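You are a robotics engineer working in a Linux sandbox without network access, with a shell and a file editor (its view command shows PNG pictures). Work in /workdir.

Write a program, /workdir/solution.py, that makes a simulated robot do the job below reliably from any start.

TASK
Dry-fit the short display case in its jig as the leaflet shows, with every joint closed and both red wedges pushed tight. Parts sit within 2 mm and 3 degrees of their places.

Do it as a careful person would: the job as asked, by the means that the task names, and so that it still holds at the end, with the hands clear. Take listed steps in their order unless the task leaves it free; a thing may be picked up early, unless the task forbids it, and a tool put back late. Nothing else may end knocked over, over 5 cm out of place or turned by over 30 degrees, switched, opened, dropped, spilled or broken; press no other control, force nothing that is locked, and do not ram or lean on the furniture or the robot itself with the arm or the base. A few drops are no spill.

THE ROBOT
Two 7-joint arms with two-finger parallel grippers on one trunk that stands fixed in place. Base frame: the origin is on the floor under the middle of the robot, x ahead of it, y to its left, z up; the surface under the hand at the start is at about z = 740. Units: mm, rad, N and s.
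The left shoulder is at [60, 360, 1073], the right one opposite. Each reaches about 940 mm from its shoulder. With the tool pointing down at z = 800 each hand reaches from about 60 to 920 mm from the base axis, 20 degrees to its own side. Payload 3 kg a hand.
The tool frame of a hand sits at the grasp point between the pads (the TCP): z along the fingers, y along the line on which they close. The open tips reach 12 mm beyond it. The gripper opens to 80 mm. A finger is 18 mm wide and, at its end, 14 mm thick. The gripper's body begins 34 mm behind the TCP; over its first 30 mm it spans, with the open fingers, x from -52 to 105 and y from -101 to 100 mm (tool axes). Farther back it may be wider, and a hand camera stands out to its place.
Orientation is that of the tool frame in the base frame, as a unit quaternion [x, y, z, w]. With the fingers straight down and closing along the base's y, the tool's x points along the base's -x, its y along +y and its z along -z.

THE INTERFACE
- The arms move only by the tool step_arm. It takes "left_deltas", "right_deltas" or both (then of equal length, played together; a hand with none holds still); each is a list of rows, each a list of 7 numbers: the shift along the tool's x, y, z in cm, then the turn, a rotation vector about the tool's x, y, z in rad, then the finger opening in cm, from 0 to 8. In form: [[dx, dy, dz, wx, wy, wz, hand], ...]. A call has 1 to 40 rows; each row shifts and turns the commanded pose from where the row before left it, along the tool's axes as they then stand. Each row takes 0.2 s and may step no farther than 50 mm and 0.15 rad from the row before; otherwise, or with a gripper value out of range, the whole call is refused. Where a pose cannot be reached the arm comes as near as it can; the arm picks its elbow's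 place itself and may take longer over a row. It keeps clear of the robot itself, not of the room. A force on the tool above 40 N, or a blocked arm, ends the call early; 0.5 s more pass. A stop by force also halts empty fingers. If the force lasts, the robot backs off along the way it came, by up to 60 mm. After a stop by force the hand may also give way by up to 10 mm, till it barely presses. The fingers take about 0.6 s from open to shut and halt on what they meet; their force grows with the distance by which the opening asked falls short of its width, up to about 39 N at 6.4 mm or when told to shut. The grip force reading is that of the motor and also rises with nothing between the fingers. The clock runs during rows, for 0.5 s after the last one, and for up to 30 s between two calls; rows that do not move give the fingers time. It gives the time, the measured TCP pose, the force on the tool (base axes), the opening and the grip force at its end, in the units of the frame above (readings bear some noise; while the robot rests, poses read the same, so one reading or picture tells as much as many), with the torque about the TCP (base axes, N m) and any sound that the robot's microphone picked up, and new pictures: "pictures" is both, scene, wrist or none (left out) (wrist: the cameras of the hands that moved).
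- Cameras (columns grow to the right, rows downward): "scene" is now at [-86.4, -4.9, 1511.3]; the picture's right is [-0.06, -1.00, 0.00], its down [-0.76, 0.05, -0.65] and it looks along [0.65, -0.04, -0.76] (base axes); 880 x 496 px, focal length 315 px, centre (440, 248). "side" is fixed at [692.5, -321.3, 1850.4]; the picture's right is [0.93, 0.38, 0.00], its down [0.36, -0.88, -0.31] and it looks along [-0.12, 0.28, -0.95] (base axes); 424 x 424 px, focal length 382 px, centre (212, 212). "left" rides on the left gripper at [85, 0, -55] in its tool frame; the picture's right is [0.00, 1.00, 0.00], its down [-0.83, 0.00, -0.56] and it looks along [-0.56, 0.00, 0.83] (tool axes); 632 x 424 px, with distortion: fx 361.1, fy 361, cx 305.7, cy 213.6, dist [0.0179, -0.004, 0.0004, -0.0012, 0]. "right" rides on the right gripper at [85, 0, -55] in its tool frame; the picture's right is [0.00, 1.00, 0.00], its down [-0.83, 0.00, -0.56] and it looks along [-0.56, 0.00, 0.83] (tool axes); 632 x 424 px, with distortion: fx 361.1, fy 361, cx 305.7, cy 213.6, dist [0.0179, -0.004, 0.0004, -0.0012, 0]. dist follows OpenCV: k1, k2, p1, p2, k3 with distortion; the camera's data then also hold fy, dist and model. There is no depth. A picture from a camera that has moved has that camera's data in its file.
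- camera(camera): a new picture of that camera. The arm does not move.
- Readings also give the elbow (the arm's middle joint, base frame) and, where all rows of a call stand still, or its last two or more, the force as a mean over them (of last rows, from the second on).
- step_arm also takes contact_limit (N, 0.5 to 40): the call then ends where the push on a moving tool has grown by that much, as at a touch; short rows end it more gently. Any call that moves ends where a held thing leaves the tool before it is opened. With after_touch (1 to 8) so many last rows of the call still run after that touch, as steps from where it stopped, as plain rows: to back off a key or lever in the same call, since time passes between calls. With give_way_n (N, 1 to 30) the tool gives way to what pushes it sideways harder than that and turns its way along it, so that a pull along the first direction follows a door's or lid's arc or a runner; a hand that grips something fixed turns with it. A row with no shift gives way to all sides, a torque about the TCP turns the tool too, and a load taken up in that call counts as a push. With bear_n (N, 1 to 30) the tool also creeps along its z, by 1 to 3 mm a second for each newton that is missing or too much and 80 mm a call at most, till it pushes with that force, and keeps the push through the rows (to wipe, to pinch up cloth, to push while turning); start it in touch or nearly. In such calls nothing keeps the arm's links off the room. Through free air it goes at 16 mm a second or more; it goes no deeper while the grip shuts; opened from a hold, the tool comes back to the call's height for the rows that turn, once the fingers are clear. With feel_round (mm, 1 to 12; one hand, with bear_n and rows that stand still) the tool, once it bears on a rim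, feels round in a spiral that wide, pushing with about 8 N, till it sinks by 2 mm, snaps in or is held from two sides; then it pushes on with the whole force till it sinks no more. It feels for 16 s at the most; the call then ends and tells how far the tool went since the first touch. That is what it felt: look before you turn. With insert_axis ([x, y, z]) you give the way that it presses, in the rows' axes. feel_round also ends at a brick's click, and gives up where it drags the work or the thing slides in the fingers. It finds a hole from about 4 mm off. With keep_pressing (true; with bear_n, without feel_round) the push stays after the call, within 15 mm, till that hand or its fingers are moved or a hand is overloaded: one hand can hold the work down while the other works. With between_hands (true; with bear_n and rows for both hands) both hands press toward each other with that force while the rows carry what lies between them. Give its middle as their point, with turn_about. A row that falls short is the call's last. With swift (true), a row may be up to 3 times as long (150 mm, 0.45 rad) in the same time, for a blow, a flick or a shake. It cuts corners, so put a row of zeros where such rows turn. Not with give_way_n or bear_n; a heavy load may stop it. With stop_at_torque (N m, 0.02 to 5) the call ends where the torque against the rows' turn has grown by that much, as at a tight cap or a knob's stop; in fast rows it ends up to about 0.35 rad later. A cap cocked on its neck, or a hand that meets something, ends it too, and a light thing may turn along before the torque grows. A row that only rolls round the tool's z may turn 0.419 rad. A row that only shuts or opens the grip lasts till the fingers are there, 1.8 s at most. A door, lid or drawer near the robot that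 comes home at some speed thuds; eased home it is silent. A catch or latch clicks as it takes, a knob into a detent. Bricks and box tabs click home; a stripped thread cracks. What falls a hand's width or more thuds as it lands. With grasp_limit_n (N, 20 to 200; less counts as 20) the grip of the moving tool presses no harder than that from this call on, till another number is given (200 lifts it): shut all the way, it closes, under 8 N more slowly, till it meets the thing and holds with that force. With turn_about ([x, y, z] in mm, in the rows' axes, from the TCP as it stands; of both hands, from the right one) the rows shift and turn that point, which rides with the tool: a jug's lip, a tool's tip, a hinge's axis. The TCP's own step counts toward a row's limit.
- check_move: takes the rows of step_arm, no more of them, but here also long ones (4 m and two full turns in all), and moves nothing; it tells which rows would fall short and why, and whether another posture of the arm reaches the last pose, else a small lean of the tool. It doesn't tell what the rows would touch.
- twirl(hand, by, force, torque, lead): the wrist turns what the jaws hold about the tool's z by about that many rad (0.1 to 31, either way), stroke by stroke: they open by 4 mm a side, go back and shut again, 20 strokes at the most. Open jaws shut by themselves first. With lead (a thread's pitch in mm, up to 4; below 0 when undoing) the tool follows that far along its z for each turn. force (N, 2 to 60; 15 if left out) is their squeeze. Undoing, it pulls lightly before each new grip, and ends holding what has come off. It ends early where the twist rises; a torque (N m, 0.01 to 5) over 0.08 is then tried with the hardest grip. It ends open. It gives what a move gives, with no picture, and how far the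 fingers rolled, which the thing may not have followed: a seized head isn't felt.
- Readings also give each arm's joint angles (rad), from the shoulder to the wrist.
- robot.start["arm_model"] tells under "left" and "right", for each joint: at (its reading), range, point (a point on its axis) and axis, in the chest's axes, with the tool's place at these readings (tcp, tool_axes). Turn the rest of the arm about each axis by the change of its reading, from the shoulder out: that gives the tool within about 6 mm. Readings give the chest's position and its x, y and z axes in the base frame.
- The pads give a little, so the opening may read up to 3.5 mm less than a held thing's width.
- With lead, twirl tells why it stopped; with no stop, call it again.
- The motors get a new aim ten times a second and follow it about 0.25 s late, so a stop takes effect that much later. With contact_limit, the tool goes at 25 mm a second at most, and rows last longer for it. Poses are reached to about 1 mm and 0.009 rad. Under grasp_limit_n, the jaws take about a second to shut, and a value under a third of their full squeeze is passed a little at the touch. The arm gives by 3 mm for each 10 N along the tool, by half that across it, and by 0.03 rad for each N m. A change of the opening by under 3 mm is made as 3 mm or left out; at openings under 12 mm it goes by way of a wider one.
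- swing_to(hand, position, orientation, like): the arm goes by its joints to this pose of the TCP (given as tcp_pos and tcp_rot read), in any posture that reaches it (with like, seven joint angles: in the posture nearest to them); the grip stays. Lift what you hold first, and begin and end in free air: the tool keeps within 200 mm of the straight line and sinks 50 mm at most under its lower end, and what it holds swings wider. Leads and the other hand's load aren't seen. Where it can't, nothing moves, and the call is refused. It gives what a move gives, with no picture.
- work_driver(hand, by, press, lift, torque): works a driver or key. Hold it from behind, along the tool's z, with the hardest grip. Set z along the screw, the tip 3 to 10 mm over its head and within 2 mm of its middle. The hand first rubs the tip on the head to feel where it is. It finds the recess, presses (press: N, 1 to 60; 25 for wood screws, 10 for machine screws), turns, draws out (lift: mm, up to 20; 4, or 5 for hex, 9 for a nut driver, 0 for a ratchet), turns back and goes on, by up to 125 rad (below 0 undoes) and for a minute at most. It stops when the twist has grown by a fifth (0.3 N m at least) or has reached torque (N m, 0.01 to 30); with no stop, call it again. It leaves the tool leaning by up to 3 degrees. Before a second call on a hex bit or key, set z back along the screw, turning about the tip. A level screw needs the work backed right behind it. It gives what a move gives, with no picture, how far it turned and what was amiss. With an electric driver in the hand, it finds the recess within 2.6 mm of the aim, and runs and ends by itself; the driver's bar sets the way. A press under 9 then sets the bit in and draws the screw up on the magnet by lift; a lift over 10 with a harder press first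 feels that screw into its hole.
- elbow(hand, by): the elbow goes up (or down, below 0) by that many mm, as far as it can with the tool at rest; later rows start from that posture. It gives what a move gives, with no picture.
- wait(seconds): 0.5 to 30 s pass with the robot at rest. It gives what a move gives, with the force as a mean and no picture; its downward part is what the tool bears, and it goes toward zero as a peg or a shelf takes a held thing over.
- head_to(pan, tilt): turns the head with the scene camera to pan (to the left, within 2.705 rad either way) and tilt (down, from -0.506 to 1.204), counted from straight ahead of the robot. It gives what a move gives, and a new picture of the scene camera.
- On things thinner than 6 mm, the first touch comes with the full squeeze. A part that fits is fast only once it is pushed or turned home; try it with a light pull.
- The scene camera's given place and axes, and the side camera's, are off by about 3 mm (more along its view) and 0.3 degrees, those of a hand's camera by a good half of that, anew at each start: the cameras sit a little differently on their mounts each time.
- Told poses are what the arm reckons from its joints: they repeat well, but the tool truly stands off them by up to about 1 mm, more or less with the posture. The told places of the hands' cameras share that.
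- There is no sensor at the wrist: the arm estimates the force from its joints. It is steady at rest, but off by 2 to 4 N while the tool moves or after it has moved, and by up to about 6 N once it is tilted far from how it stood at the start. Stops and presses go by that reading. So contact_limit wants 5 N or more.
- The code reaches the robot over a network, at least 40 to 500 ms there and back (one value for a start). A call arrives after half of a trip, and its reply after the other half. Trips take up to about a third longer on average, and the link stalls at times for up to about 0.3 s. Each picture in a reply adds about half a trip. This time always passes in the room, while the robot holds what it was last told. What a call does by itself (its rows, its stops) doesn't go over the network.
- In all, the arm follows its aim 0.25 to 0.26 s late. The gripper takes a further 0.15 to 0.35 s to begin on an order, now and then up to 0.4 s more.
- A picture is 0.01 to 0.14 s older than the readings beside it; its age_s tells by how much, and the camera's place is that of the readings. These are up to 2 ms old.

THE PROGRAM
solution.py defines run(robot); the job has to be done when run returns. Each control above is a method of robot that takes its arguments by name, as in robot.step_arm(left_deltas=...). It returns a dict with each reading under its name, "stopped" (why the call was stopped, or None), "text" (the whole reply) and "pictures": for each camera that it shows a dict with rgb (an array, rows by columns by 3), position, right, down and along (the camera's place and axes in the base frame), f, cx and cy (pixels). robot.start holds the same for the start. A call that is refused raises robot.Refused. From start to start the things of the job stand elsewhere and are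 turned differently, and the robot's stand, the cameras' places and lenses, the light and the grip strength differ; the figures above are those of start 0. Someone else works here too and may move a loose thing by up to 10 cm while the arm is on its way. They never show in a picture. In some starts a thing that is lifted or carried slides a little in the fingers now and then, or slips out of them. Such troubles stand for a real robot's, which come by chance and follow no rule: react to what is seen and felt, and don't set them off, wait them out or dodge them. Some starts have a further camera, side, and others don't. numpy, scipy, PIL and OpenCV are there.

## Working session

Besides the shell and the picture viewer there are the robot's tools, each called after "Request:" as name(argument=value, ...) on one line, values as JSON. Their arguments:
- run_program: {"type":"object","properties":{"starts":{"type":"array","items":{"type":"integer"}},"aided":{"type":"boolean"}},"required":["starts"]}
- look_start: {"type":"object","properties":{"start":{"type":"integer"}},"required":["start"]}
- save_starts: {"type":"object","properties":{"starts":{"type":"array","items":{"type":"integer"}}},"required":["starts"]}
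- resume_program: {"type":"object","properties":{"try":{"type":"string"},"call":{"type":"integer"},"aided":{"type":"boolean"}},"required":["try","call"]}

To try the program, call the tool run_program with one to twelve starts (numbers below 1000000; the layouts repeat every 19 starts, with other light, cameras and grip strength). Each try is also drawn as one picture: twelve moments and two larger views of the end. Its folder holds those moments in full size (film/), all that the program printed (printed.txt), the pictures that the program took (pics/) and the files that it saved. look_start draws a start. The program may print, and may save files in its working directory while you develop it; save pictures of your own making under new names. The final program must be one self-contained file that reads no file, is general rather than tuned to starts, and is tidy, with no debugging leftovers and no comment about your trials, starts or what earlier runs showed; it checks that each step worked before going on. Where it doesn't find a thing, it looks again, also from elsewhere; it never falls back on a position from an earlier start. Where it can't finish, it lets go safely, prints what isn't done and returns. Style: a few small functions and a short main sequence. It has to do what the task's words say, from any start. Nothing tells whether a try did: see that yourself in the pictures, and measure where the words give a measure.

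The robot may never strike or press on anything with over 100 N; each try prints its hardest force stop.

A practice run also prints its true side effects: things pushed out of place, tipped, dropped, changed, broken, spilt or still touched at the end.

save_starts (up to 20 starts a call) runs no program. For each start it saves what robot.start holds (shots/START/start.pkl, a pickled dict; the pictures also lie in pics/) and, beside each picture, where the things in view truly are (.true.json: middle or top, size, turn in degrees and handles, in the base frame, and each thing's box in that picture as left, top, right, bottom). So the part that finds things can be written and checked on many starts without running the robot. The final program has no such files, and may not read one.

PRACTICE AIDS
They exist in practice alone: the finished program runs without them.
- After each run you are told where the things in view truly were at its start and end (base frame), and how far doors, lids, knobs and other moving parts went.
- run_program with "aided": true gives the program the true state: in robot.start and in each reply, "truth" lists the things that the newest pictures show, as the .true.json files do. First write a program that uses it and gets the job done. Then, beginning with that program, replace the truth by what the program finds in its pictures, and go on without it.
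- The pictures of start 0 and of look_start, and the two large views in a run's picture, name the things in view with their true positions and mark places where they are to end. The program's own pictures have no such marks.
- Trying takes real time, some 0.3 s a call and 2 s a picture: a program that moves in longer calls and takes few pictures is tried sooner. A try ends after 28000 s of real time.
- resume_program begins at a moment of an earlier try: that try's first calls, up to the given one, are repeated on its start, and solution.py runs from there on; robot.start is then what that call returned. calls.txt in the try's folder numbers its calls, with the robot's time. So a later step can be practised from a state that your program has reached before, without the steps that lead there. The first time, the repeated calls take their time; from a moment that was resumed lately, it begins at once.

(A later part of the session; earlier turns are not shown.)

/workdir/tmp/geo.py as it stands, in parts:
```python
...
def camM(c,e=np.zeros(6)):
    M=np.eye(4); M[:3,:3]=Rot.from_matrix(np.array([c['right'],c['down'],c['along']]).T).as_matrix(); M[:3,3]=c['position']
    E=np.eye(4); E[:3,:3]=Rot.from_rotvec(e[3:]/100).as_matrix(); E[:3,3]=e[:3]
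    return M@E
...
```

View /workdir/tmp/a.png

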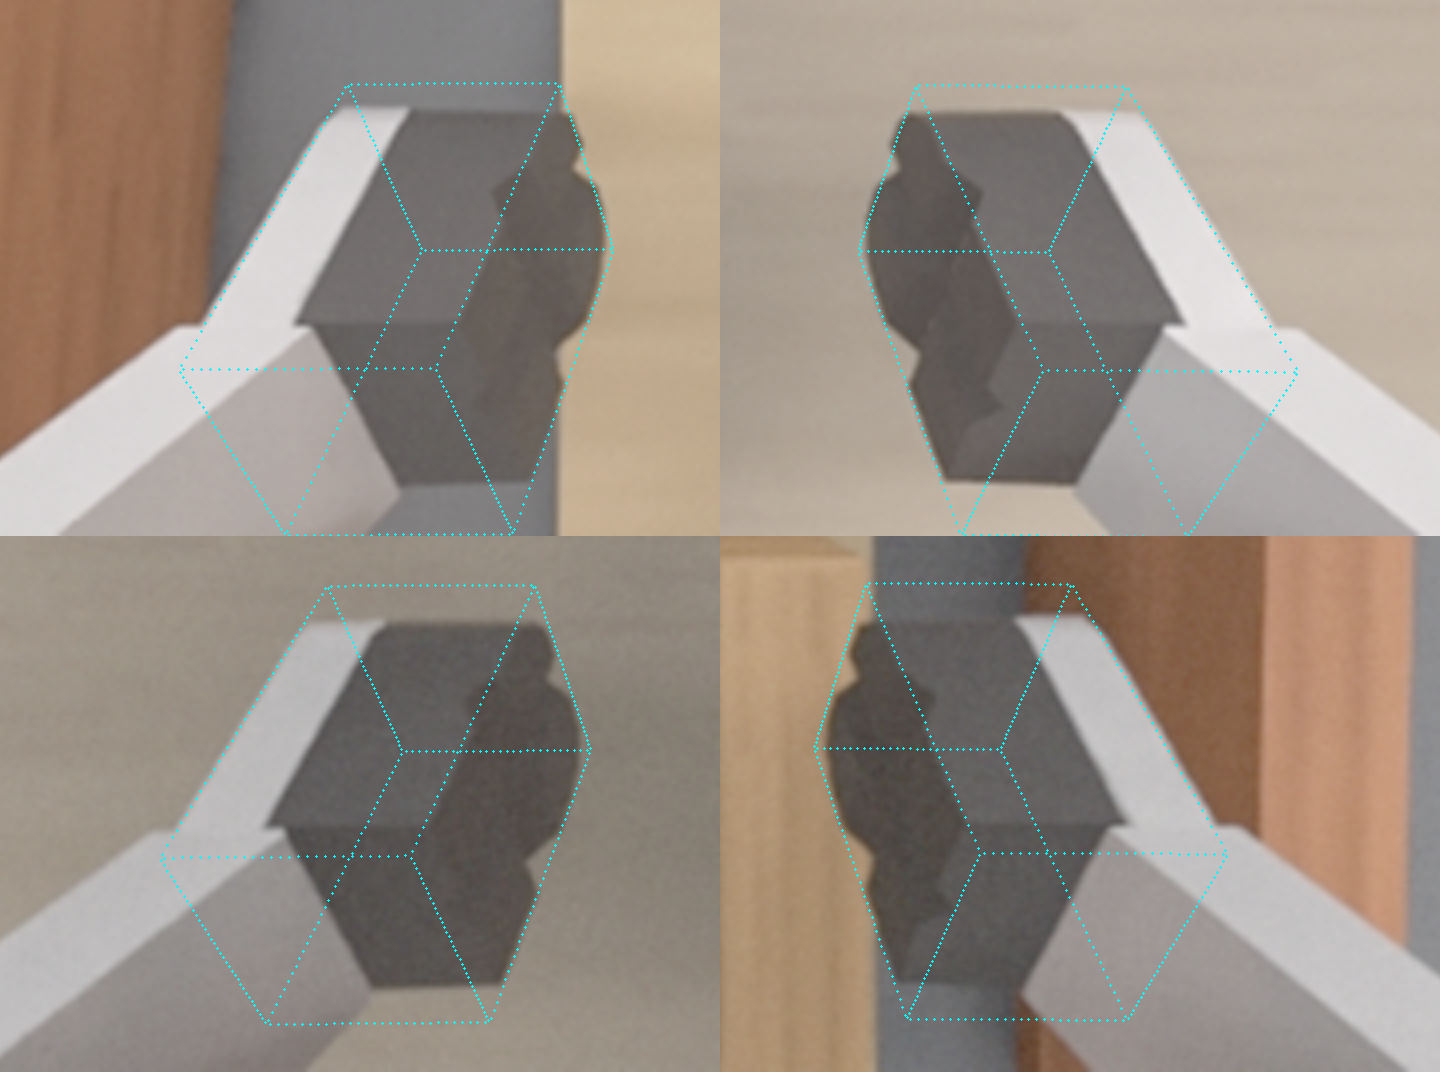

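```bash
mkdir -p /workdir/src; cd /workdir/src; cat > a_shapes.py <<'E'
"""Dry-fit the short display case in its jig, in the order of the leaflet.

Lengths are in mm, angles in rad, and poses are 4 x 4 matrices in the base frame. Every part has
its length along its own x, is gripped across its y, and has its origin in the middle of its foot.
"""
import cv2
import numpy as np
from scipy.spatial.transform import Rotation

inv = np.linalg.inv
norm = np.linalg.norm
QUARTER = np.pi / 2


class Trouble(Exception):
    """A step did not work out."""


# ---------------------------------------------------------------- poses and solids

def pose(x=0.0, y=0.0, z=0.0, yaw=0.0, pitch=0.0, roll=0.0):
    matrix = np.eye(4)
    matrix[:3, :3] = Rotation.from_euler("xyz", [roll, pitch, yaw]).as_matrix()
    matrix[:3, 3] = x, y, z
    return matrix


def from_twist(twist):
    matrix = pose(*twist[:3])
    matrix[:3, :3] = Rotation.from_rotvec(twist[3:]).as_matrix()
    return matrix


def to_twist(matrix):
    return np.r_[matrix[:3, 3], Rotation.from_matrix(matrix[:3, :3]).as_rotvec()]


def apply(matrix, points):
    return points @ matrix[:3, :3].T + matrix[:3, 3]


def yaw_of(matrix):
    return np.arctan2(-matrix[0, 1], matrix[1, 1])


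def wrap(angle):
    return (angle + np.pi) % (2 * np.pi) - np.pi


FACES = np.array([(0, 3, 2, 1), (4, 5, 6, 7), (0, 1, 5, 4), (1, 2, 6, 5), (2, 3, 7, 6), (3, 0, 4, 7)])
EDGES = [(0, 1), (1, 2), (2, 3), (3, 0), (4, 5), (5, 6), (6, 7), (7, 4), (0, 4), (1, 5), (2, 6), (3, 7)]


def prism(outline, low, high, order=(0, 1, 2)):
    """The eight corners of a four-sided prism; order deals its coordinates out to x, y and z."""
    return np.array([[*corner, level] for level in (low, high) for corner in outline], float)[:, order]


def box(x0, x1, y0, y1, z0, z1):
    return prism([(x0, y0), (x1, y0), (x1, y1), (x0, y1)], z0, z1)


def planes(solids):
    """Outward normals and offsets of the faces of convex solids."""
    corners = solids[:, FACES]
    normals = np.cross(corners[:, :, 2] - corners[:, :, 0], corners[:, :, 3] - corners[:, :, 1])
    normals /= norm(normals, axis=-1, keepdims=True)
    middles = corners.mean(2)
    normals *= np.sign(((middles - solids.mean(1)[:, None]) * normals).sum(-1))[..., None]
    return normals, (normals * middles).sum(-1)


def clearance(points, solids):
    """For each point, about how far it lies outside the nearest solid."""
    normals, offsets = planes(solids)
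    return (np.tensordot(points, normals, (1, 2)) - offsets).max(-1).min(-1)


def hidden(points, eye, solids):
    """Which points the solids hide from the eye."""
    normals, offsets = planes(solids)
    start = (np.tensordot(points, normals, (1, 2)) - offsets + 0.15).astype(np.float32)
    end = (normals @ eye - offsets + 0.15).astype(np.float32)
    crossing = start / np.where(start == end, 1e-6, start - end)
    enters = np.where(start > 0, np.where(end > 0, 2, crossing), 0).max(-1)
    leaves = np.where((start <= 0) & (end > 0), crossing, 1).min(-1)
    return (enters < leaves).any(-1)


class Shape:
    """A rigid shape made of convex solids, with points and directions sampled along its edges."""

    def __init__(self, solids):
        self.solids = np.array(solids)
        self.low, self.high = self.solids.min((0, 1)), self.solids.max((0, 1))
        points, directions = [], []
        for solid in self.solids:
            for a, b in EDGES:
                span = solid[b] - solid[a]
                count = max(2, int(norm(span) / (2 if norm(span) < 60 else 4)))
                points += [solid[a] + span * (k + 0.5) / count for k in range(count)]
                directions += [span / norm(span)] * count
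        points, directions = np.array(points), np.array(directions)
        u = np.cross(directions, np.where(abs(directions[:, 2:]) > 0.7, [1, 0, 0], [0, 0, 1]))
        v = np.cross(directions, u)
        filled = sum(clearance(points + 0.15 * (a * u + b * v), self.solids) < 0
                     for a in (-1, 1) for b in (-1, 1))
        self.points, self.directions = points[filled % 2 == 1], directions[filled % 2 == 1]


# ---------------------------------------------------------------- the kit

HOUSINGS = 36.0 * np.arange(-3, 4)


def jig_solids():
    """Plate, far fence, left fence, pad and wedge blocks; the origin is under the case's middle."""
    blocks = [prism([(-141.8, y - 39.8), (-122.2, y - 39.8), (-111.3, y + 39.8), (-141.8, y + 39.8)], 0, 13.7)
              for y in (110, -90)]
    return [box(-144.8, 99.2, -189.9, 189.9, -12, 0), box(80.6, 98.3, -179.8, 179.8, 0, 27.6),
            box(-49.6, 80.6, 160.6, 178.5, 0, 27.6), box(-57.8, 57.8, -140.7, 140.7, 0, 6)] + blocks


def side_solids():
    """A side, with its groove and its housings toward -y."""
    walls = np.r_[-144, np.add.outer(HOUSINGS, [-3.1, 3.1]).ravel(), 144].reshape(-1, 2)
    tails = [(-144, -160, 7.2, 4.8, 24.0, 21.5), (-144, -160, 30.4, 27.9, 47.0, 44.5),
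             (144, 160, 7.2, 4.8, 47.0, 44.5)]
    return ([box(-144, 144, -1.7, 8, 0, 52), box(-144, 144, -8, -1.7, 0, 5.5)]
            + [box(a, b, -8, -1.7, 12, 52) for a, b in walls]
            + [prism([(root, a), (tip, b), (tip, c), (root, d)], -8, 8, (0, 2, 1))
               for root, tip, a, b, c, d in tails])


def end_solids():
    """An end piece, with its inner face, where the pins are widest, toward -y."""
    pins = [(0, 0, 4.5, 6.9), (22, 24.5, 27.5, 30), (45.1, 47.5, 52, 52)]
    return [box(-64, 64, -8, 8, 0, 52)] + [
        prism([(-8, a), (8, b), (8, c), (-8, d)], x0, x1, (2, 0, 1))
        for x0, x1 in ((-80, -64), (64, 80)) for a, b, c, d in pins]


SHAPES = {
    "jig": Shape(jig_solids()),
    "side": Shape(side_solids()),
    "end": Shape(end_solids()),
    "board": Shape([box(-69.5, 69.5, -23.7, 23.7, 0.3, 5.2)]),
    "wedge": Shape([prism([(-39.9, -9.7), (39.9, -20.7), (39.9, 20.9), (-39.9, 20.9)], 0, 23.9)]),
    "divider": Shape([box(-69.45, 69.45, -2.87, 2.87, 0, 39.8)]),
}


class Body:
    """A thing of known shape. While a hand holds it, its pose counts from that hand's tool."""

    def __init__(self, kind, at):
        self.kind, self.shape, self.pose = kind, SHAPES[kind], at
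        self.hand = None
        self.fitted = False

    def solids(self):
        return apply(self.pose, self.shape.solids)

E
cat > b_vision.py <<'E'

# ---------------------------------------------------------------- pictures

MOUNT = pose(85, 0, -55) @ pose(pitch=-0.5963) @ pose(yaw=QUARTER)


def finger_solids(opening):
    """Both fingers in the tool frame."""
    half = opening / 2
    return np.array([solid * [1, side, 1] for side in (-1, 1) for solid in (
        box(-9.5, 9.5, half, half + 14.5, -8, 12),
        prism([(half + 1, -8), (half + 16, -5), (half + 28, -36), (half + 1, -36)], -11, 11, (2, 0, 1)))])


class Mount:
    """The pose of a hand's camera in the tool frame."""

    def __init__(self):
        self.pose = MOUNT.copy()


class View:
    """One picture of a hand's camera, with the pose that the tool had."""

    def __init__(self, picture, mount, opening):
        axes = np.column_stack([picture["right"], picture["down"], picture["along"]])
        camera = from_twist(np.r_[picture["position"], Rotation.from_matrix(axes).as_rotvec()])
        self.told = camera @ inv(MOUNT)
        self.pose = self.told.copy()
        self.mount = mount
        self.focal = np.array([picture["f"], picture.get("fy", picture["f"])])
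        self.centre = np.array([picture["cx"], picture["cy"]])
        self.dist = picture.get("dist", np.zeros(5))
        self.image = cv2.GaussianBlur(np.asarray(picture["rgb"], np.float32), (0, 0), 0.6)
        self.free = self.clear_of_fingers(opening)

    def camera(self):
        return self.pose @ self.mount.pose

    def project(self, points):
        """Pixels of points given in the camera's frame."""
        x, y = np.moveaxis(points[..., :2] / np.maximum(points[..., 2:], 1), -1, 0)
        k1, k2, p1, p2, _ = self.dist
        r2 = np.minimum(x * x + y * y, 2)
        gain = 1 + k1 * r2 + k2 * r2 * r2
        bent = [x * gain + 2 * p1 * x * y + p2 * (r2 + 2 * x * x), y * gain + 2 * p2 * x * y + p1 * (r2 + 2 * y * y)]
        return np.stack(bent, -1) * self.focal + self.centre

    def clear_of_fingers(self, opening):
        covered = np.zeros(self.image.shape[:2], np.uint8)
        for solid in apply(inv(self.mount.pose), finger_solids(opening)):
            cv2.fillConvexPoly(covered, cv2.convexHull(self.project(solid).round().astype(np.int32)), 1)
        covered[[0, -1]] = covered[:, [0, -1]] = 1
        return cv2.dilate(covered, np.ones((9, 9), np.uint8)) == 0

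    def shows(self, pixels):
        column, row = np.clip(pixels.round(), 0, np.array(self.free.shape[::-1]) - 1).astype(int).T
        return self.free[row, column].T

    def sample(self, pixels, image=None):
        flat = pixels.reshape(len(pixels), -1, 2).astype(np.float32)
        values = cv2.remap(self.image if image is None else image, flat, None, cv2.INTER_CUBIC,
                           borderMode=cv2.BORDER_REPLICATE)
        return values.reshape(*pixels.shape[:-1], -1)

    def placed(self, body):
        """The pose of a body in the camera's frame."""
        return inv(self.mount.pose if body.hand else self.camera()) @ body.pose

    def visible(self, body, bodies, points):
        """Which of these points of the body the picture shows."""
        local = apply(self.placed(body), points)
        seen = self.shows(self.project(local)) & (local[:, 2] > 20)
        for other in bodies:
            solids = apply(self.placed(other), other.shape.solids)
            outline, pixels = self.project(solids.reshape(-1, 3)), self.project(local)
            behind = seen & ((pixels > outline.min(0)) & (pixels < outline.max(0))).all(1)
            if solids[..., 2].min() < 20:
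                behind = seen.copy()
            if behind.any():
                seen[behind] = ~hidden(local[behind], np.zeros(3), solids)
        return seen

    def edges(self, body, seen, reach):
        """For the seen edge points: where the picture has an edge across them, and how strong."""
        at = self.placed(body)
        points = body.shape.points[seen]
        pixels = self.project(apply(at, points))
        along = self.project(apply(at, points + body.shape.directions[seen])) - pixels
        along /= np.maximum(norm(along, axis=1, keepdims=True), 1e-6)
        across = along[:, ::-1] * [1, -1]
        steps = np.arange(-reach - 1, reach + 1.01, 0.5)
        strips = (pixels[:, None, None] + steps[:, None, None] * across[:, None, None]
                  + np.arange(-2, 3)[:, None] * along[:, None, None])
        profile = np.log(self.sample(strips).mean(2).clip(0) + 25)
        slope = norm(profile[:, 2:] - profile[:, :-2], axis=-1)
        before, here, after = slope[:, :-2], slope[:, 1:-1], slope[:, 2:]
        merit = ((here >= before) & (here >= after)) * np.minimum(here, 0.15)
        best = np.arange(len(points)), (merit * np.exp(-0.5 * (steps[2:-2] / reach) ** 2)).argmax(1)
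        bend = np.minimum(before[best] - 2 * here[best] + after[best], -1e-6)
        offset = steps[2:-2][best[1]] + np.clip(0.25 * (before[best] - after[best]) / bend, -0.25, 0.25)
        return across, offset, merit[best] / 0.15


def edge_terms(view, body, seen, reach):
    """Weighted pixel errors of a body's edges, and how they change with each pose they rest on."""
    across, offset, strength = view.edges(body, seen, reach)
    weight = np.sqrt(0.5 * strength * (strength > 0.3) / (1 + (3 * offset / reach) ** 2) ** 2)
    local = apply(view.placed(body), body.shape.points[seen])
    depth = local[:, 2:]
    pull = np.c_[across, -(across * local[:, :2]).sum(1, keepdims=True) / depth] * view.focal[0] / depth
    chain = {body: (inv(view.placed(body)), 1), view.mount: (np.eye(4), -1)}
    if not body.hand:
        chain[view] = (view.mount.pose, -1)
    slopes = {}
    for owner, (frame, sign) in chain.items():
        force = pull @ frame[:3, :3].T
        slopes[owner] = sign * weight[:, None] * np.c_[force, np.cross(apply(frame, local), force)]
    return weight * offset, slopes


def fit(views, used, bodies, slack, reaches):
    """Move the poses named in slack (with their spreads) till the used bodies lie on the edges seen."""
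    owners = list(slack)
    first = [owner.pose.copy() for owner in owners]
    firmness = 1 / np.concatenate([slack[owner] for owner in owners]) ** 2
    for stage, reach in enumerate(reaches):
        if stage % 3 == 0:
            pairs = [(view, body, view.visible(body, bodies, body.shape.points)) for view in views for body in used]
        moved = np.concatenate([to_twist(inv(at) @ owner.pose) for at, owner in zip(first, owners)])
        normal, right = np.diag(firmness), -firmness * moved
        for view, body, seen in pairs:
            if seen.sum() > 3:
                errors, slopes = edge_terms(view, body, seen, reach)
                rows = np.hstack([slopes.get(owner, np.zeros((len(errors), 6))) for owner in owners])
                normal, right = normal + rows.T @ rows, right + rows.T @ errors
        for owner, step in zip(owners, np.linalg.solve(normal, right).reshape(-1, 6)):
            owner.pose = owner.pose @ from_twist(step)


def spread(xy, z, tilt, yaw):
    return np.array([xy, xy, z, tilt, tilt, yaw])


def support(views, body, bodies):
    """The share of a body's visible edges that the pictures bear out."""
    hits = []
    for view in views:
        seen = view.visible(body, bodies, body.shape.points)
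        if seen.any():
            _, offset, strength = view.edges(body, seen, 2)
            hits += list((abs(offset) < 1) & (strength > 0.3))
    return np.mean(hits) if len(hits) > 15 else 0.0

E
cat > d_hand.py <<'E'

# ---------------------------------------------------------------- the hands

DOWN = np.diag([-1.0, 1.0, -1.0, 1.0])


def tool_pose(x, y, z, yaw=0.0, pitch=0.0):
    """Fingers down; with yaw 0 the camera is on the robot's side, and pitch makes it look steeper."""
    return pose(x, y, z, yaw, pitch) @ DOWN


class Hand:
    def __init__(self, robot, name):
        self.robot, self.name = robot, name
        self.side = 1 if name == "left" else -1
        self.shoulder = apply(pose(*robot.start["chest position"]), np.array(robot.start["arm_model"][name]["point"][0]))
        self.mount = Mount()
        self.drift = np.eye(4)
        self.opening = 80.0
        self.read(robot.start)
        self.aim = self.told.copy()

    def read(self, reply):
        turn = Rotation.from_quat(reply[self.name + "_tcp_rot"]).as_rotvec()
        self.told = from_twist(np.r_[reply[self.name + "_tcp_pos"], turn])
        self.width = reply[self.name + "_gripper_width"]
        self.force = np.array(reply[self.name + "_wrist_force"])
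        self.reply = reply

    def bearing(self, at):
        return np.arctan2(*(at[:3, 3] - self.shoulder)[1::-1])

    def roll(self, at):
        """How far the wrist's last joint is from the middle of its range with the tool at this pose."""
        return wrap(yaw_of(at) - self.bearing(at) + self.side * np.pi / 4)

    def rows(self, start, goal, step):
        """Rows from pose to pose, with the wrist rolling the way that its range allows."""
        turn = self.roll(goal) + self.bearing(goal) - self.roll(start) - self.bearing(start)
        tilt = to_twist(inv(pose(yaw=turn) @ start) @ goal)[3:]
        shift = goal[:3, 3] - start[:3, 3]
        count = int(np.ceil(max(norm(shift) / step, (abs(turn) + norm(tilt)) / 0.14, 1)))
        path = []
        for share in np.linspace(0, 1, count + 1):
            at = pose(yaw=share * turn) @ start @ from_twist(np.r_[0, 0, 0, share * tilt])
            at[:3, 3] = start[:3, 3] + share * shift
            path.append(at)
        twists = [to_twist(inv(a) @ b) * [0.1, 0.1, 0.1, 1, 1, 1] for a, b in zip(path, path[1:])]
        return [[*map(float, twist), self.opening / 10] for twist in twists]

    def move(self, *goals, step=35.0, rest=0, **options):
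        """Go through these poses; tells whether the arm got there without a stop."""
        goals = [self.drift @ goal for goal in goals] or [self.aim]
        rows = [row for a, b in zip([self.aim] + goals, goals) for row in self.rows(a, b, step)]
        rows += [[0.0] * 6 + [self.opening / 10]] * rest
        for first in range(0, len(rows), 40):
            self.read(self.robot.step_arm(**{self.name + "_deltas": rows[first:first + 40]}, **options))
            if self.reply["stopped"]:
                self.aim = self.told.copy()
                return False
        self.aim = goals[-1]
        return True

    def grip(self, opening):
        self.opening = float(opening)
        self.move(rest=3)

    def look(self):
        reply = self.robot.camera(camera=self.name)
        return View(reply["pictures"][self.name], self.mount, self.width)

E
cat > x_survey.py <<'E'

def run(robot):
    L,R=Hand(robot,'left'),Hand(robot,'right')
    print(robot.check_move(left_deltas=[[-40,0,20,0,0,0,8],[0,0,0,0,0,3,8]]))
    print(robot.check_move(left_deltas=[[5,0,2,0,0,0,8]]))
    R.move(tool_pose(380,-520,1120))
    for h,ys in ((L,(100,350,600)),(R,(-420,-190,20))):
        pts=[(500,y) for y in ys]+[(680,y) for y in ys[::-1]]
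        for x,y in pts:
            h.move(tool_pose(x,y,1060,0,0.3),rest=1); h.look(); print(h.name,to_twist(inv(h.aim)@h.told).round(3),h.reply['stopped'])
        for p in (tool_pose(560,80,960,-h.side*QUARTER,0.35),tool_pose(500,80,900,0,0),tool_pose(560,80,960,0,0.6)):
            h.move(p,rest=1); h.look(); print(h.name,to_twist(inv(h.aim)@h.told).round(3),h.reply['stopped'])
        h.move(tool_pose(380,h.side*520,1120))
    print(h.reply['text']); print({k:v for k,v in robot.camera(camera='left').items() if k!='pictures'})
E
cat a_shapes.py b_vision.py d_hand.py x_survey.py > ../solution.py; cd ..; python3 -c "
import solution as s
print(s.MOUNT.round(4)); print({k:len(v.points) for k,v in s.SHAPES.items()})"
```

```text
[[  0.      -0.8274  -0.5616  85.    ]
 [  1.       0.       0.       0.    ]
 [  0.      -0.5616   0.8274 -55.    ]
 [  0.       0.       0.       1.    ]]
{'jig': 1974, 'side': 1722, 'end': 584, 'board': 236, 'wedge': 192, 'divider': 220}
```

Request:
run_program(starts=[0], aided=true)

```text
start 0: the program ran to its end; ended at 58 s after 42 calls; force stops 0; side effects: none; picture: runs/004_start0/film.png
truly, at the start (base frame, mm): grooved cherry side middle [683.0, 10.0, 766.0], turned -90.0 degrees; grooved cherry side middle [730.0, 99.0, 766.0], turned 91.0 degrees; cherry end piece middle [494.0, 235.0, 766.0], turned 88.0 degrees; red wedge middle [684.0, -254.0, 752.0], turned 79.0 degrees; cherry end piece middle [521.0, -242.0, 766.0], turned -95.0 degrees; red wedge middle [743.0, -370.0, 752.0], turned 157.0 degrees; walnut back board middle [552.0, 496.0, 759.0], turned -98.0 degrees; walnut back board middle [541.0, 419.0, 759.0], turned -98.0 degrees; walnut back board middle [530.0, 342.0, 759.0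], turned -98.0 degrees; walnut back board middle [725.0, 472.0, 759.0], turned -98.0 degrees; walnut back board middle [714.0, 395.0, 759.0], turned -98.0 degrees; walnut back board middle [703.0, 317.0, 759.0], turned -98.0 degrees; short maple divider middle [520.0, -304.0, 769.0], turned -99.0 degrees; short maple divider middle [516.0, -334.0, 769.0], turned -99.0 degrees; short maple divider middle [511.0, -364.0, 769.0], turned -99.0 degrees; short maple divider middle [507.0, -393.0, 769.0], turned -99.0 degrees
truly, at the end (base frame, mm): grooved cherry side middle [683.0, 10.0, 766.0], turned -90.0 degrees; grooved cherry side middle [730.0, 99.0, 766.0], turned 91.0 degrees; cherry end piece middle [494.0, 235.0, 766.0], turned 88.0 degrees; red wedge middle [684.0, -254.0, 752.0], turned 79.0 degrees; cherry end piece middle [521.0, -242.0, 766.0], turned -95.0 degrees; red wedge middle [743.0, -370.0, 752.0], turned 157.0 degrees; walnut back board middle [552.0, 496.0, 759.0], turned -98.0 degrees; walnut back board middle [541.0, 419.0, 759.0], turned -98.0 degrees; walnut back board middle [530.0, 342.0, 759.0], turned -98.0 degrees; walnut back board middle [725.0, 472.0, 759.0], turned -98.0 degrees; walnut back board middle [714.0, 395.0, 759.0], turned -98.0 degrees; walnut back board middle [703.0, 317.0, 759.0], turned -98.0 degrees; short maple divider middle [520.0, -304.0, 769.0], turned -99.0 degrees; short maple divider middle [516.0, -334.0, 769.0], turned -99.0 degrees; short maple divider middle [511.0, -364.0, 769.0], turned -99.0 degrees; short maple divider middle [507.0, -393.0, 769.0], turned -99.0 degrees
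.0001, 0.0], [0.0001, 1.0, -0.0001], [0.0, 0.0001, 1.0]]
head pan, tilt: [-0.065, 0.859]
{'stopped': None, 'text': 'taken', 'taken': '', 'truth': [{'name': 'grooved cherry side', 'centre': [683.0, 10.0, 766.0], 'size': [320.0, 16.0, 52.0], 'yaw': -90.0, 'tilt': 0, 'foot_top_z': [740.0, 792.0]}, {'name': 'grooved cherry side', 'centre': [730.0, 99.0, 766.0], 'size': [320.0, 16.0, 52.0], 'yaw': 91.0, 'tilt': 0, 'foot_top_z': [740.0, 792.0]}, {'name': 'cherry end piece', 'centre': [494.0, 235.0, 766.0], 'size': [16.0, 160.0, 52.0], 'yaw': 88.0, 'tilt': 0, 'foot_top_z': [740.0, 792.0]}, {'name': 'red wedge', 'centre': [684.0, -254.0, 752.0], 'size': [80.0, 42.0, 24.0], 'yaw': 79.0, 'tilt': 0, 'foot_top_z': [740.0, 764.0]}, {'name': 'cherry end piece', 'centre': [521.0, -242.0, 766.0], 'size': [16.0, 160.0, 52.0], 'yaw': -95.0, 'tilt': 0, 'foot_top_z': [740.0, 792.0]}, {'name': 'red wedge', 'centre': [743.0, -370.0, 752.0], 'size': [80.0, 42.0, 24.0], 'yaw': 157.0, 'tilt': 0, 'foot_top_z': [740.0, 764.0]}, {'name': 'walnut back board', 'centre': [552.0, 496.0, 759.0], 'size': [48.0, 139.0, 6.0], 'yaw': -98.0, 'tilt': 0, 'foot_top_z': [756.0, 761.0]}, {'name': 'walnut back board', 'centre': [541.0, 419.0, 759.0], 'size': [48.0, 139.0, 6.0], 'yaw': -98.0, 'tilt': 0, 'foot_top_z': [756.0, 761.0]}, {'name': 'walnut back board', 'centre': [530.0, 342.0, 759.0], 'size': [48.0, 139.0, 6.0], 'yaw': -98.0, 'tilt': 0, 'foot_top_z': [756.0, 761.0]}, {'name': 'walnut back board', 'centre': [725.0, 472.0, 759.0], 'size': [48.0, 139.0, 6.0], 'yaw': -98.0, 'tilt': 0, 'foot_top_z': [756.0, 761.0]}, {'name': 'walnut back board', 'centre': [714.0, 395.0, 759.0], 'size': [48.0, 139.0, 6.0], 'yaw': -98.0, 'tilt': 0, 'foot_top_z': [756.0, 761.0]}, {'name': 'walnut back board', 'centre': [703.0, 317.0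, 759.0], 'size': [48.0, 139.0, 6.0], 'yaw': -98.0, 'tilt': 0, 'foot_top_z': [756.0, 761.0]}, {'name': 'short maple divider', 'centre': [520.0, -304.0, 769.0], 'size': [6.0, 139.0, 40.0], 'yaw': -99.0, 'tilt': 0, 'foot_top_z': [749.0, 789.0]}, {'name': 'short maple divider', 'centre': [516.0, -334.0, 769.0], 'size': [6.0, 139.0, 40.0], 'yaw': -99.0, 'tilt': 0, 'foot_top_z': [749.0, 789.0]}, {'name': 'short maple divider', 'centre': [511.0, -364.0, 769.0], 'size': [6.0, 139.0, 40.0], 'yaw': -99.0, 'tilt': 0, 'foot_top_z': [749.0, 789.0]}, {'name': 'short maple divider', 'centre': [507.0, -393.0, 769.0], 'size': [6.0, 139.0, 40.0], 'yaw': -99.0, 'tilt': 0, 'foot_top_z': [749.0, 789.0]}]}
```

```bash
cd /workdir; cut -c1-700 runs/004_start0/printed.txt | head -42
```

```text
{'stopped': None, 'text': 'left hand would fall short: row 1, 2 (row 1: the arm is stretched; short by 249.0 mm and 0.0 rad; no clear posture reaches the last pose from here)', 'left hand would fall short': 'row 1, 2 (row 1: the arm is stretched; short by 249.0 mm and 0.0 rad; no clear posture reaches the last pose from here)', 'truth': [{'name': 'grooved cherry side', 'centre': [683.0, 10.0, 766.0], 'size': [320.0, 16.0, 52.0], 'yaw': -90.0, 'tilt': 0, 'foot_top_z': [740.0, 792.0]}, {'name': 'grooved cherry side', 'centre': [730.0, 99.0, 766.0], 'size': [320.0, 16.0, 52.0], 'yaw': 91.0, 'tilt': 0, 'foot_top_z': [740.0, 792.0]}, {'name': 'cherry end piece', 'centre': [494.0, 235.0, 766.0], '
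{'stopped': None, 'text': 'every row is in reach', 'every row is in reach': '', 'truth': [{'name': 'grooved cherry side', 'centre': [683.0, 10.0, 766.0], 'size': [320.0, 16.0, 52.0], 'yaw': -90.0, 'tilt': 0, 'foot_top_z': [740.0, 792.0]}, {'name': 'grooved cherry side', 'centre': [730.0, 99.0, 766.0], 'size': [320.0, 16.0, 52.0], 'yaw': 91.0, 'tilt': 0, 'foot_top_z': [740.0, 792.0]}, {'name': 'cherry end piece', 'centre': [494.0, 235.0, 766.0], 'size': [16.0, 160.0, 52.0], 'yaw': 88.0, 'tilt': 0, 'foot_top_z': [740.0, 792.0]}, {'name': 'red wedge', 'centre': [684.0, -254.0, 752.0], 'size': [80.0, 42.0, 24.0], 'yaw': 79.0, 'tilt': 0, 'foot_top_z': [740.0, 764.0]}, {'name': 'cherry end piece',
left [ 0.089  0.1   -0.287  0.    -0.001  0.   ] None
left [ 0.28  -0.5   -0.227  0.002 -0.001  0.   ] None
left [ 0.596 -0.9   -0.234  0.002 -0.001  0.   ] None
left [-5.90e-02 -1.60e+00  1.91e-01  0.00e+00 -1.00e-03  0.00e+00] None
left [-0.264 -1.    -0.5    0.    -0.001  0.   ] None
left [-0.036 -0.6   -0.221  0.    -0.001  0.   ] None
left [-0.717  0.6   -0.368 -0.002 -0.    -0.003] None
left [-0.9   -1.    -0.2   -0.002 -0.    -0.004] None
left [-0.491 -0.8   -0.699 -0.001 -0.003  0.004] None
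right [-0.287  0.4   -0.089 -0.004 -0.001 -0.001] None
right [ 0.059  0.5   -0.191 -0.004 -0.001  0.001] None
right [ 0.066  0.2    0.125 -0.     0.001  0.002] None
right [ 6.415e+00 -3.000e-01  2.612e+00 -0.000e+00 -1.000e-03  2.000e-03] None
right [ 6.592e+00 -6.000e-01  2.039e+00 -0.000e+00  1.000e-03  2.000e-03] None
right [ 7.010e+00 -9.000e-01  2.378e+00 -0.000e+00  1.000e-03  2.000e-03] None
right [ 2.48e-01  6.90e+00  1.97e-01 -1.00e-03  3.00e-03  6.00e-03] None
right [ 7.3e+00 -2.0e-01 -3.0e-01  0.0e+00  2.0e-03  4.0e-03] None
right [ 5.643e+00 -9.000e-01  3.618e+00 -1.000e-03 -1.000e-03 -3.000e-03] None
t: 57.9
left_tcp_pos: [380.1, 518.2, 1120.5]
left_tcp_rot: [0.0, 1.0, 0.002, -0.001]
left_wrist_force: [0.8, -1.7, 0.1]
left_moment: [0.25, 0.01, -0.12]
left_gripper_width: 80.1
left_gripper_force: 0.0
left_joint angles: [-0.031, -0.679, -0.356, 2.534, -0.236, 1.264, -0.241]
left_elbow: [-78.9, 384.0, 1367.1]
right_tcp_pos: [372.5, -520.8, 1120.2]
right_tcp_rot: [0.002, 1.0, 0.0, 0.003]
right_wrist_force: [-0.9, 1.0, -0.4]
right_moment: [0.1, 0.19, 0.13]
right_gripper_width: 80.1
right_gripper_force: 0.2
right_joint angles: [-0.199, -0.675, -0.234, 2.555, -0.152, 1.246, -0.33]
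right_elbow: [-76.0, -352.0, 1370.1]
right joints allow a turn about the tool's z of: [3.491, -4.189]
chest position: [0.1, 0.1, 1073.1]
chest axes: [[1.0, -0.0001, 0.0], [0.0001, 1.0, -0.0001], [0.0, 0.0001, 1.0]]
head pan, tilt: [-0.065, 0.859]
{'stopped': None, 'text': 'taken', 'taken': '', 'truth': [{'name': 'grooved cherry side', 'centre': [683.0, 10.0, 766.0], 'size': [320.0, 16.0, 52.0], 'yaw': -90.0, 'tilt': 0, 'foot_top_z': [740.0, 792.0]}, {'name': 'grooved cherry side', 'centre': [730.0, 99.0, 766.0], 'size': [320.0, 16.0, 52.0], 'yaw': 91.0, 'tilt': 0, 'foot_top_z': [740.0, 792.0]}, {'name': 'cherry end piece', 'centre': [494.0, 235.0, 766.0], 'size': [16.0, 160.0, 52.0], 'yaw': 88.0, 'tilt': 0, 'foot_top_z': [740.0, 792.0]}, {'name': 'red wedge', 'centre': [684.0, -254.0, 752.0], 'size': [80.0, 42.0, 24.0], 'yaw': 79.0, 'tilt': 0, 'foot_top_z': [740.0, 764.0]}, {'name': 'cherry end piece', 'centre': [521.0, -242.0, 766.0
```

```bash
cd /workdir/src; cat > x_test.py <<'E'

def run(robot):
    np.set_printoptions(precision=2,suppress=True,linewidth=160)
    L,R=Hand(robot,'left'),Hand(robot,'right')
    def rep(h,s): 
        e=h.told[:3,3]-h.aim[:3,3]
        print(s,'pos',h.told[:3,3],'err',e,to_twist(inv(h.aim)@h.told)[3:]*1000,'F',h.force,'w',h.width,h.reply['stopped'],'t',h.reply['t'])
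    R.move(tool_pose(380,-520,1120))
    L.opening=0
    L.move(tool_pose(540,10,800),rest=1); rep(L,'arrive')
    L.move(rest=3); rep(L,'rest')
    L.move(rest=3); rep(L,'rest')
    for k in range(6):
        L.move(pose(0,.2,0)@L.aim); rep(L,'+y .2')
    for k in range(6):
        L.move(pose(0,-.2,0)@L.aim); rep(L,'-y .2')
    for k in range(4):
        L.move(pose(.3,0,0)@L.aim); rep(L,'+x .3')
    for k in range(4):
        L.move(pose(-.3,0,0)@L.aim); rep(L,'-x .3')
    for k in range(4):
        L.move(L.aim@pose(yaw=.002)); rep(L,'yaw')
    for k in range(4):
        L.move(L.aim@pose(yaw=-.002)); rep(L,'-yaw')
    L.move(tool_pose(540,10,773),step=10); rep(L,'above')
    for z in (771,770,769,768,767,766,765):
        L.move(tool_pose(540,10,z)); rep(L,'z%d'%z)
    L.move(rest=3); rep(L,'rest')
    L.move(rest=3); rep(L,'rest')
    L.move(tool_pose(540,10,790),step=10); rep(L,'above')
    L.move(tool_pose(540,10,760),step=1,contact_limit=6); rep(L,'touch'); print(L.reply['text'][:300])
    L.move(rest=3); rep(L,'rest')
    L.move(tool_pose(540,10,850),step=10); rep(L,'above')
    L.move(tool_pose(860,10,1050)); rep(L,'far'); print(L.reply['text'])
E
cat a_shapes.py b_vision.py d_hand.py x_test.py > ../solution.py
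```

```text
(no output)
```

Request:
run_program(starts=[0])

```text
start 0: the program ran to its end; ended at 53 s after 47 calls; force stops 0; side effects: none; picture: runs/005_start0/film.png
truly, at the start (base frame, mm): grooved cherry side middle [683.0, 10.0, 766.0], turned -90.0 degrees; grooved cherry side middle [730.0, 99.0, 766.0], turned 91.0 degrees; cherry end piece middle [494.0, 235.0, 766.0], turned 88.0 degrees; red wedge middle [684.0, -254.0, 752.0], turned 79.0 degrees; cherry end piece middle [521.0, -242.0, 766.0], turned -95.0 degrees; red wedge middle [743.0, -370.0, 752.0], turned 157.0 degrees; walnut back board middle [552.0, 496.0, 759.0], turned -98.0 degrees; walnut back board middle [541.0, 419.0, 759.0], turned -98.0 degrees; walnut back board middle [530.0, 342.0, 759.0], turned -98.0 degrees; walnut back board middle [725.0, 472.0, 759.0], turned -98.0 degrees; walnut back board middle [714.0, 395.0, 759.0], turned -98.0 degrees; walnut back board middle [703.0, 317.0, 759.0], turned -98.0 degrees; short maple divider middle [520.0, -304.0, 769.0], turned -99.0 degrees; short maple divider middle [516.0, -334.0, 769.0], turned -99.0 degrees; short maple divider middle [511.0, -364.0, 769.0], turned -99.0 degrees; short maple divider middle [507.0, -393.0, 769.0], turned -99.0 degrees
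truly, at the end (base frame, mm): grooved cherry side middle [683.0, 10.0, 766.0], turned -90.0 degrees; grooved cherry side middle [730.0, 99.0, 766.0], turned 91.0 degrees; cherry end piece middle [494.0, 235.0, 766.0], turned 88.0 degrees; red wedge middle [684.0, -254.0, 752.0], turned 79.0 degrees; cherry end piece middle [521.0, -242.0, 766.0], turned -95.0 degrees; red wedge middle [743.0, -370.0, 752.0], turned 157.0 degrees; walnut back board middle [552.0, 496.0, 759.0], turned -98.0 degrees; walnut back board middle [541.0, 419.0, 759.0], turned -98.0 degrees; walnut back board middle [530.0, 342.0, 759.0], turned -98.0 degrees; walnut back board middle [725.0, 472.0, 759.0], turned -98.0 degrees; walnut back board middle [714.0, 395.0, 759.0], turned -98.0 degrees; walnut back board middle [703.0, 317.0, 759.0], turned -98.0 degrees; short maple divider middle [520.0, -304.0, 769.0], turned -99.0 degrees; short maple divider middle [516.0, -334.0, 769.0], turned -99.0 degrees; short maple divider middle [511.0, -364.0, 769.0], turned -99.0 degrees; short maple divider middle [507.0, -393.0, 769.0], turned -99.0 degrees
[539.9   9.6 770.7] err [-0.1 -0.4  2.7] [-2. -0. -2.] F [-0.8  0.5  7.9] w 0.0 None t 34.9
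z767 pos [539.9   9.6 770.7] err [-0.1 -0.4  3.7] [ 0.  0. -2.] F [-1.6  1.2 10. ] w 0.0 None t 35.7
z766 pos [539.8   9.6 770.7] err [-0.2 -0.4  4.7] [ 0.  0. -2.] F [-2.4  1.8 12.2] w 0.0 None t 36.5
z765 pos [539.8   9.6 770.7] err [-0.2 -0.4  5.7] [ 0.  0. -2.] F [-3.2  2.4 14.5] w 0.0 None t 37.3
rest pos [539.9   9.6 770.7] err [-0.1 -0.4  5.7] [ 0.  0. -2.] F [-3.1  2.5 14.5] w 0.0 None t 38.7
rest pos [539.9   9.6 770.7] err [-0.1 -0.4  5.7] [ 0.  0. -2.] F [-3.2  2.4 14.5] w 0.0 None t 40.1
above pos [539.5   9.9 790.3] err [-0.5 -0.1  0.3] [-2.  2. -2.] F [-0.3 -0.7 -0.5] w 0.0 None t 41.3
touch pos [540.1  10.1 770.9] err [0. 0. 0.] [-0.  0.  0.] F [-0.1 -2.   2. ] w 0.0 stopped in row 23 (left hand): the force on the tool changed by as much as was asked; the commanded pose now lies on the row's line, as far along as the tool got t 46.5
t: 46.5
left_tcp_pos: [540.1, 10.1, 770.9]
left_tcp_rot: [-0.001, 1.0, 0.001, -0.001]
left_wrist_force: [-0.1, -2.0, 2.0]
left_moment: [0.32, -0.05, 0.0]
left_gripper_width: 0.0
left_gripper_force: 19.0
left_joint angles: [0.51, 0.639, 0.113, 2.018, -0.143, 0.496, 0.728]
left_elbow: [276.9, 227.9, 1
rest pos [540.2  10.  770.9] err [ 0.1 -0.1  0. ] [-0.  0.  0.] F [-0.2 -2.   2.2] w 0.0 None t 47.9
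above pos [540.   10.  849.9] err [ 0.   0.  -0.1] [-2.  2. -2.] F [-0.7 -1.2 -0.3] w 0.0 None t 50.1
far pos [775.2  10.9 998.3] err [-84.8   0.9 -51.7] [ 0. -6. -2.] F [-0.4 -1.5  2.5] w 0.0 None t 52.8
t: 52.8
left_tcp_pos: [775.2, 10.9, 998.3]
left_tcp_rot: [-0.001, 1.0, 0.0, 0.003]
left_wrist_force: [-0.4, -1.5, 2.5]
left_moment: [0.22, -0.02, 0.08]
left_gripper_width: 0.0
left_gripper_force: 19.2
left_joint angles: [0.433, 1.168, 0.093, 0.403, -0.087, 1.567, 0.469]
left_elbow: [350.0, 218.0, 1122.0]
left hand out of reach, approached as far as the arm can: row 9 (row 9: the arm is stretched; short by 31.0 mm and 0.0 rad)
right_tcp_pos: [379.6, -520.1, 1120.4]
right_tcp_rot: [0.001, 1.0, 0.001, 0.001]
right_wrist_force: [-1.1, -0.1, -0.1]
right_moment: [-0.01, 0.09, 0.02]
right_gripper_width: 80.1
right_gripper_force: 0.0
right_joint angles: [-0.161, -0.656, -0.258, 2.538, -0.164, 1.248, -0.312]
right_elbow: [-71.1, -360.0, 1372.0]
left joints allow a turn about the tool's z of: [4.189, -1.571]
chest position: [0.1, 0.0, 1073.1]
chest axes: [[1.0, 0.0, 0.0], [0.0, 1.0, 0.0], [0.0, 0.0, 1.0]]
head pan, tilt: [-0.065, 0.859]
```

```bash
cd /workdir; cut -c1-300 runs/005_start0/printed.txt | head -70
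```

```text
arrive pos [540.2   9.9 799.6] err [ 0.2 -0.1 -0.4] [-2.  2. -2.] F [-0.1 -0.4  0.8] w 0.0 None t 5.0
rest pos [540.4  10.1 799.8] err [ 0.4  0.1 -0.2] [-2.  2. -2.] F [-0.2 -0.6  0.7] w 0.0 None t 6.5
rest pos [540.4  10.1 799.8] err [ 0.4  0.1 -0.2] [-2.  2. -2.] F [-0.3 -0.6  0.7] w 0.0 None t 7.8
+y .2 pos [540.4  10.1 799.8] err [ 0.4 -0.1 -0.2] [-2.  2. -2.] F [-0.3 -0.6  0.8] w 0.0 None t 8.6
+y .2 pos [540.4  10.1 799.8] err [ 0.4 -0.3 -0.2] [-2.  2. -2.] F [-0.3 -0.5  0.7] w 0.0 None t 9.4
+y .2 pos [540.4  10.1 799.8] err [ 0.4 -0.5 -0.2] [-2.  2. -2.] F [-0.3 -0.6  0.8] w 0.0 None t 10.2
+y .2 pos [540.3  11.1 799.9] err [ 0.3  0.3 -0.1] [-2.  2. -2.] F [-0.2 -1.6  1. ] w 0.0 None t 11.0
+y .2 pos [540.3  11.  800. ] err [0.3 0.  0. ] [-2.  2. -2.] F [-0.2 -1.6  1. ] w 0.0 None t 11.8
+y .2 pos [540.2  11.  799.9] err [ 0.2 -0.2 -0.1] [-2.  2. -2.] F [-0.3 -1.6  1. ] w 0.0 None t 12.6
-y .2 pos [540.2  11.  800. ] err [0.2 0.  0. ] [-2.  2. -2.] F [-0.2 -1.6  1. ] w 0.0 None t 13.4
-y .2 pos [540.2  11.  800. ] err [0.2 0.2 0. ] [-2.  2. -2.] F [-0.2 -1.6  1. ] w 0.0 None t 14.2
-y .2 pos [540.2  11.  800. ] err [0.2 0.4 0. ] [-2.  2. -2.] F [-0.2 -1.6  1. ] w 0.0 None t 15.0
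-y .2 pos [540.2  11.  800. ] err [0.2 0.6 0. ] [-2.  2. -2.] F [-0.2 -1.6  0.9] w 0.0 None t 15.8
-y .2 pos [540.2   9.9 799.8] err [ 0.2 -0.3 -0.2] [-2.  2. -2.] F [-1.  -1.3  1.7] w 0.0 None t 16.6
-y .2 pos [540.3  10.  799.7] err [ 0.3  0.  -0.3] [-2.  2. -2.] F [-1.  -1.3  1.6] w 0.0 None t 17.4
+x .3 pos [540.3  10.  799.8] err [ 0.   0.  -0.2] [-2.  2. -2.] F [-1.  -1.3  1.6] w 0.0 None t 18.2
+x .3 pos [540.3  10.  799.8] err [-0.3  0.  -0.2] [-2.  2. -2.] F [-1.  -1.3  1.7] w 0.0 None t 19.0
+x .3 pos [540.7  10.  800.5] err [-0.2  0.   0.5] [-2.  2. -2.] F [-0.3 -2.3  2.2] w 0.0 None t 20.0
+x .3 pos [540.5   9.9 800.3] err [-0.7 -0.1  0.3] [-2.  2. -2.] F [-0.2 -2.2  2.4] w 0.0 None t 20.8
-x .3 pos [540.6   9.9 800.4] err [-0.3 -0.1  0.4] [-2.  2. -2.] F [-0.2 -2.3  2.3] w 0.0 None t 21.6
-x .3 pos [540.6   9.9 800.4] err [ 0.  -0.1  0.4] [-2.  2. -2.] F [-0.2 -2.3  2.4] w 0.0 None t 22.4
-x .3 pos [540.6   9.9 800.4] err [ 0.3 -0.1  0.4] [-2.  2. -2.] F [-0.2 -2.3  2.3] w 0.0 None t 23.2
-x .3 pos [539.5   9.9 800.3] err [-0.5 -0.1  0.3] [-2.  2. -2.] F [ 0.1 -2.4  2.6] w 0.0 None t 24.0
yaw pos [539.6   9.9 800.4] err [-0.4 -0.1  0.4] [-2.  2. -4.] F [ 0.2 -2.3  2.6] w 0.0 None t 24.8
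yaw pos [539.6  10.  800.3] err [-0.4  0.   0.3] [-2.  2. -6.] F [ 0.1 -2.4  2.6] w 0.0 None t 25.5
yaw pos [539.6  10.  800.3] err [-0.4  0.   0.3] [-1.99  2.01  2.  ] F [ 0.4 -2.1  2.2] w 0.0 None t 26.3
yaw pos [539.5  10.  800.3] err [-0.5  0.   0.3] [-1.99  2.01 -0.  ] F [ 0.4 -2.1  2.2] w 0.0 None t 27.1
-yaw pos [539.5  10.  800.3] err [-0.5  0.   0.3] [-1.99  2.01  2.  ] F [ 0.4 -2.2  2.2] w 0.0 None t 27.9
-yaw pos [539.6  10.  800.3] err [-0.4  0.   0.3] [-2.  2.  4.] F [ 0.4 -2.2  2.2] w 0.0 None t 28.8
-yaw pos [539.6  10.  800.3] err [-0.4  0.   0.3] [-2.  2.  6.] F [ 0.4 -2.2  2.2] w 0.0 None t 29.6
-yaw pos [539.5  10.  800.3] err [-0.5  0.   0.3] [-2.  2. -2.] F [-0.1 -2.   2.7] w 0.0 None t 30.4
above pos [540.1   9.6 772.9] err [ 0.1 -0.4 -0.1] [-2.  2. -2.] F [ 0.  -0.9  2.3] w 0.0 None t 31.7
z771 pos [539.8   9.7 771.6] err [-0.2 -0.3  0.6] [-2.  2. -2.] F [ 1.1 -0.7  2.7] w 0.0 None t 32.5
z770 pos [539.9   9.6 770.8] err [-0.1 -0.4  0.8] [-2.  2. -2.] F [ 0.6 -0.5  3.8] w 0.0 None t 33.3
z769 pos [539.9   9.6 770.8] err [-0.1 -0.4  1.8] [-2.  2. -2.] F [0.1 0.  5.6] w 0.0 None t 34.1
z768 pos [539.9   9.6 770.7] err [-0.1 -0.4  2.7] [-2. -0. -2.] F [-0.8  0.5  7.9] w 0.0 None t 34.9
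z767 pos [539.9   9.6 770.7] err [-0.1 -0.4  3.7] [ 0.  0. -2.] F [-1.6  1.2 10. ] w 0.0 None t 35.7
z766 pos [539.8   9.6 770.7] err [-0.2 -0.4  4.7] [ 0.  0. -2.] F [-2.4  1.8 12.2] w 0.0 None t 36.5
z765 pos [539.8   9.6 770.7] err [-0.2 -0.4  5.7] [ 0.  0. -2.] F [-3.2  2.4 14.5] w 0.0 None t 37.3
rest pos [539.9   9.6 770.7] err [-0.1 -0.4  5.7] [ 0.  0. -2.] F [-3.1  2.5 14.5] w 0.0 None t 38.7
rest pos [539.9   9.6 770.7] err [-0.1 -0.4  5.7] [ 0.  0. -2.] F [-3.2  2.4 14.5] w 0.0 None t 40.1
above pos [539.5   9.9 790.3] err [-0.5 -0.1  0.3] [-2.  2. -2.] F [-0.3 -0.7 -0.5] w 0.0 None t 41.3
touch pos [540.1  10.1 770.9] err [0. 0. 0.] [-0.  0.  0.] F [-0.1 -2.   2. ] w 0.0 stopped in row 23 (left hand): the force on the tool changed by as much as was asked; the commanded pose now lies on the row's line, as far along as the tool got t 46.5
t: 46.5
left_tcp_pos: [540.1, 10.1, 770.9]
left_tcp_rot: [-0.001, 1.0, 0.001, -0.001]
left_wrist_force: [-0.1, -2.0, 2.0]
left_moment: [0.32, -0.05, 0.0]
left_gripper_width: 0.0
left_gripper_force: 19.0
left_joint angles: [0.51, 0.639, 0.113, 2.018, -0.143, 0.496, 0.728]
left_elbow: [276.9, 227.9, 1
rest pos [540.2  10.  770.9] err [ 0.1 -0.1  0. ] [-0.  0.  0.] F [-0.2 -2.   2.2] w 0.0 None t 47.9
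above pos [540.   10.  849.9] err [ 0.   0.  -0.1] [-2.  2. -2.] F [-0.7 -1.2 -0.3] w 0.0 None t 50.1
far pos [775.2  10.9 998.3] err [-84.8   0.9 -51.7] [ 0. -6. -2.] F [-0.4 -1.5  2.5] w 0.0 None t 52.8
t: 52.8
left_tcp_pos: [775.2, 10.9, 998.3]
left_tcp_rot: [-0.001, 1.0, 0.0, 0.003]
left_wrist_force: [-0.4, -1.5, 2.5]
left_moment: [0.22, -0.02, 0.08]
left_gripper_width: 0.0
left_gripper_force: 19.2
left_joint angles: [0.433, 1.168, 0.093, 0.403, -0.087, 1.567, 0.469]
left_elbow: [350.0, 218.0, 1122.0]
left hand out of reach, approached as far as the arm can: row 9 (row 9: the arm is stretched; short by 31.0 mm and 0.0 rad)
right_tcp_pos: [379.6, -520.1, 1120.4]
right_tcp_rot: [0.001, 1.0, 0.001, 0.001]
right_wrist_force: [-1.1, -0.1, -0.1]
right_moment: [-0.01, 0.09, 0.02]
right_gripper_width: 80.1
```

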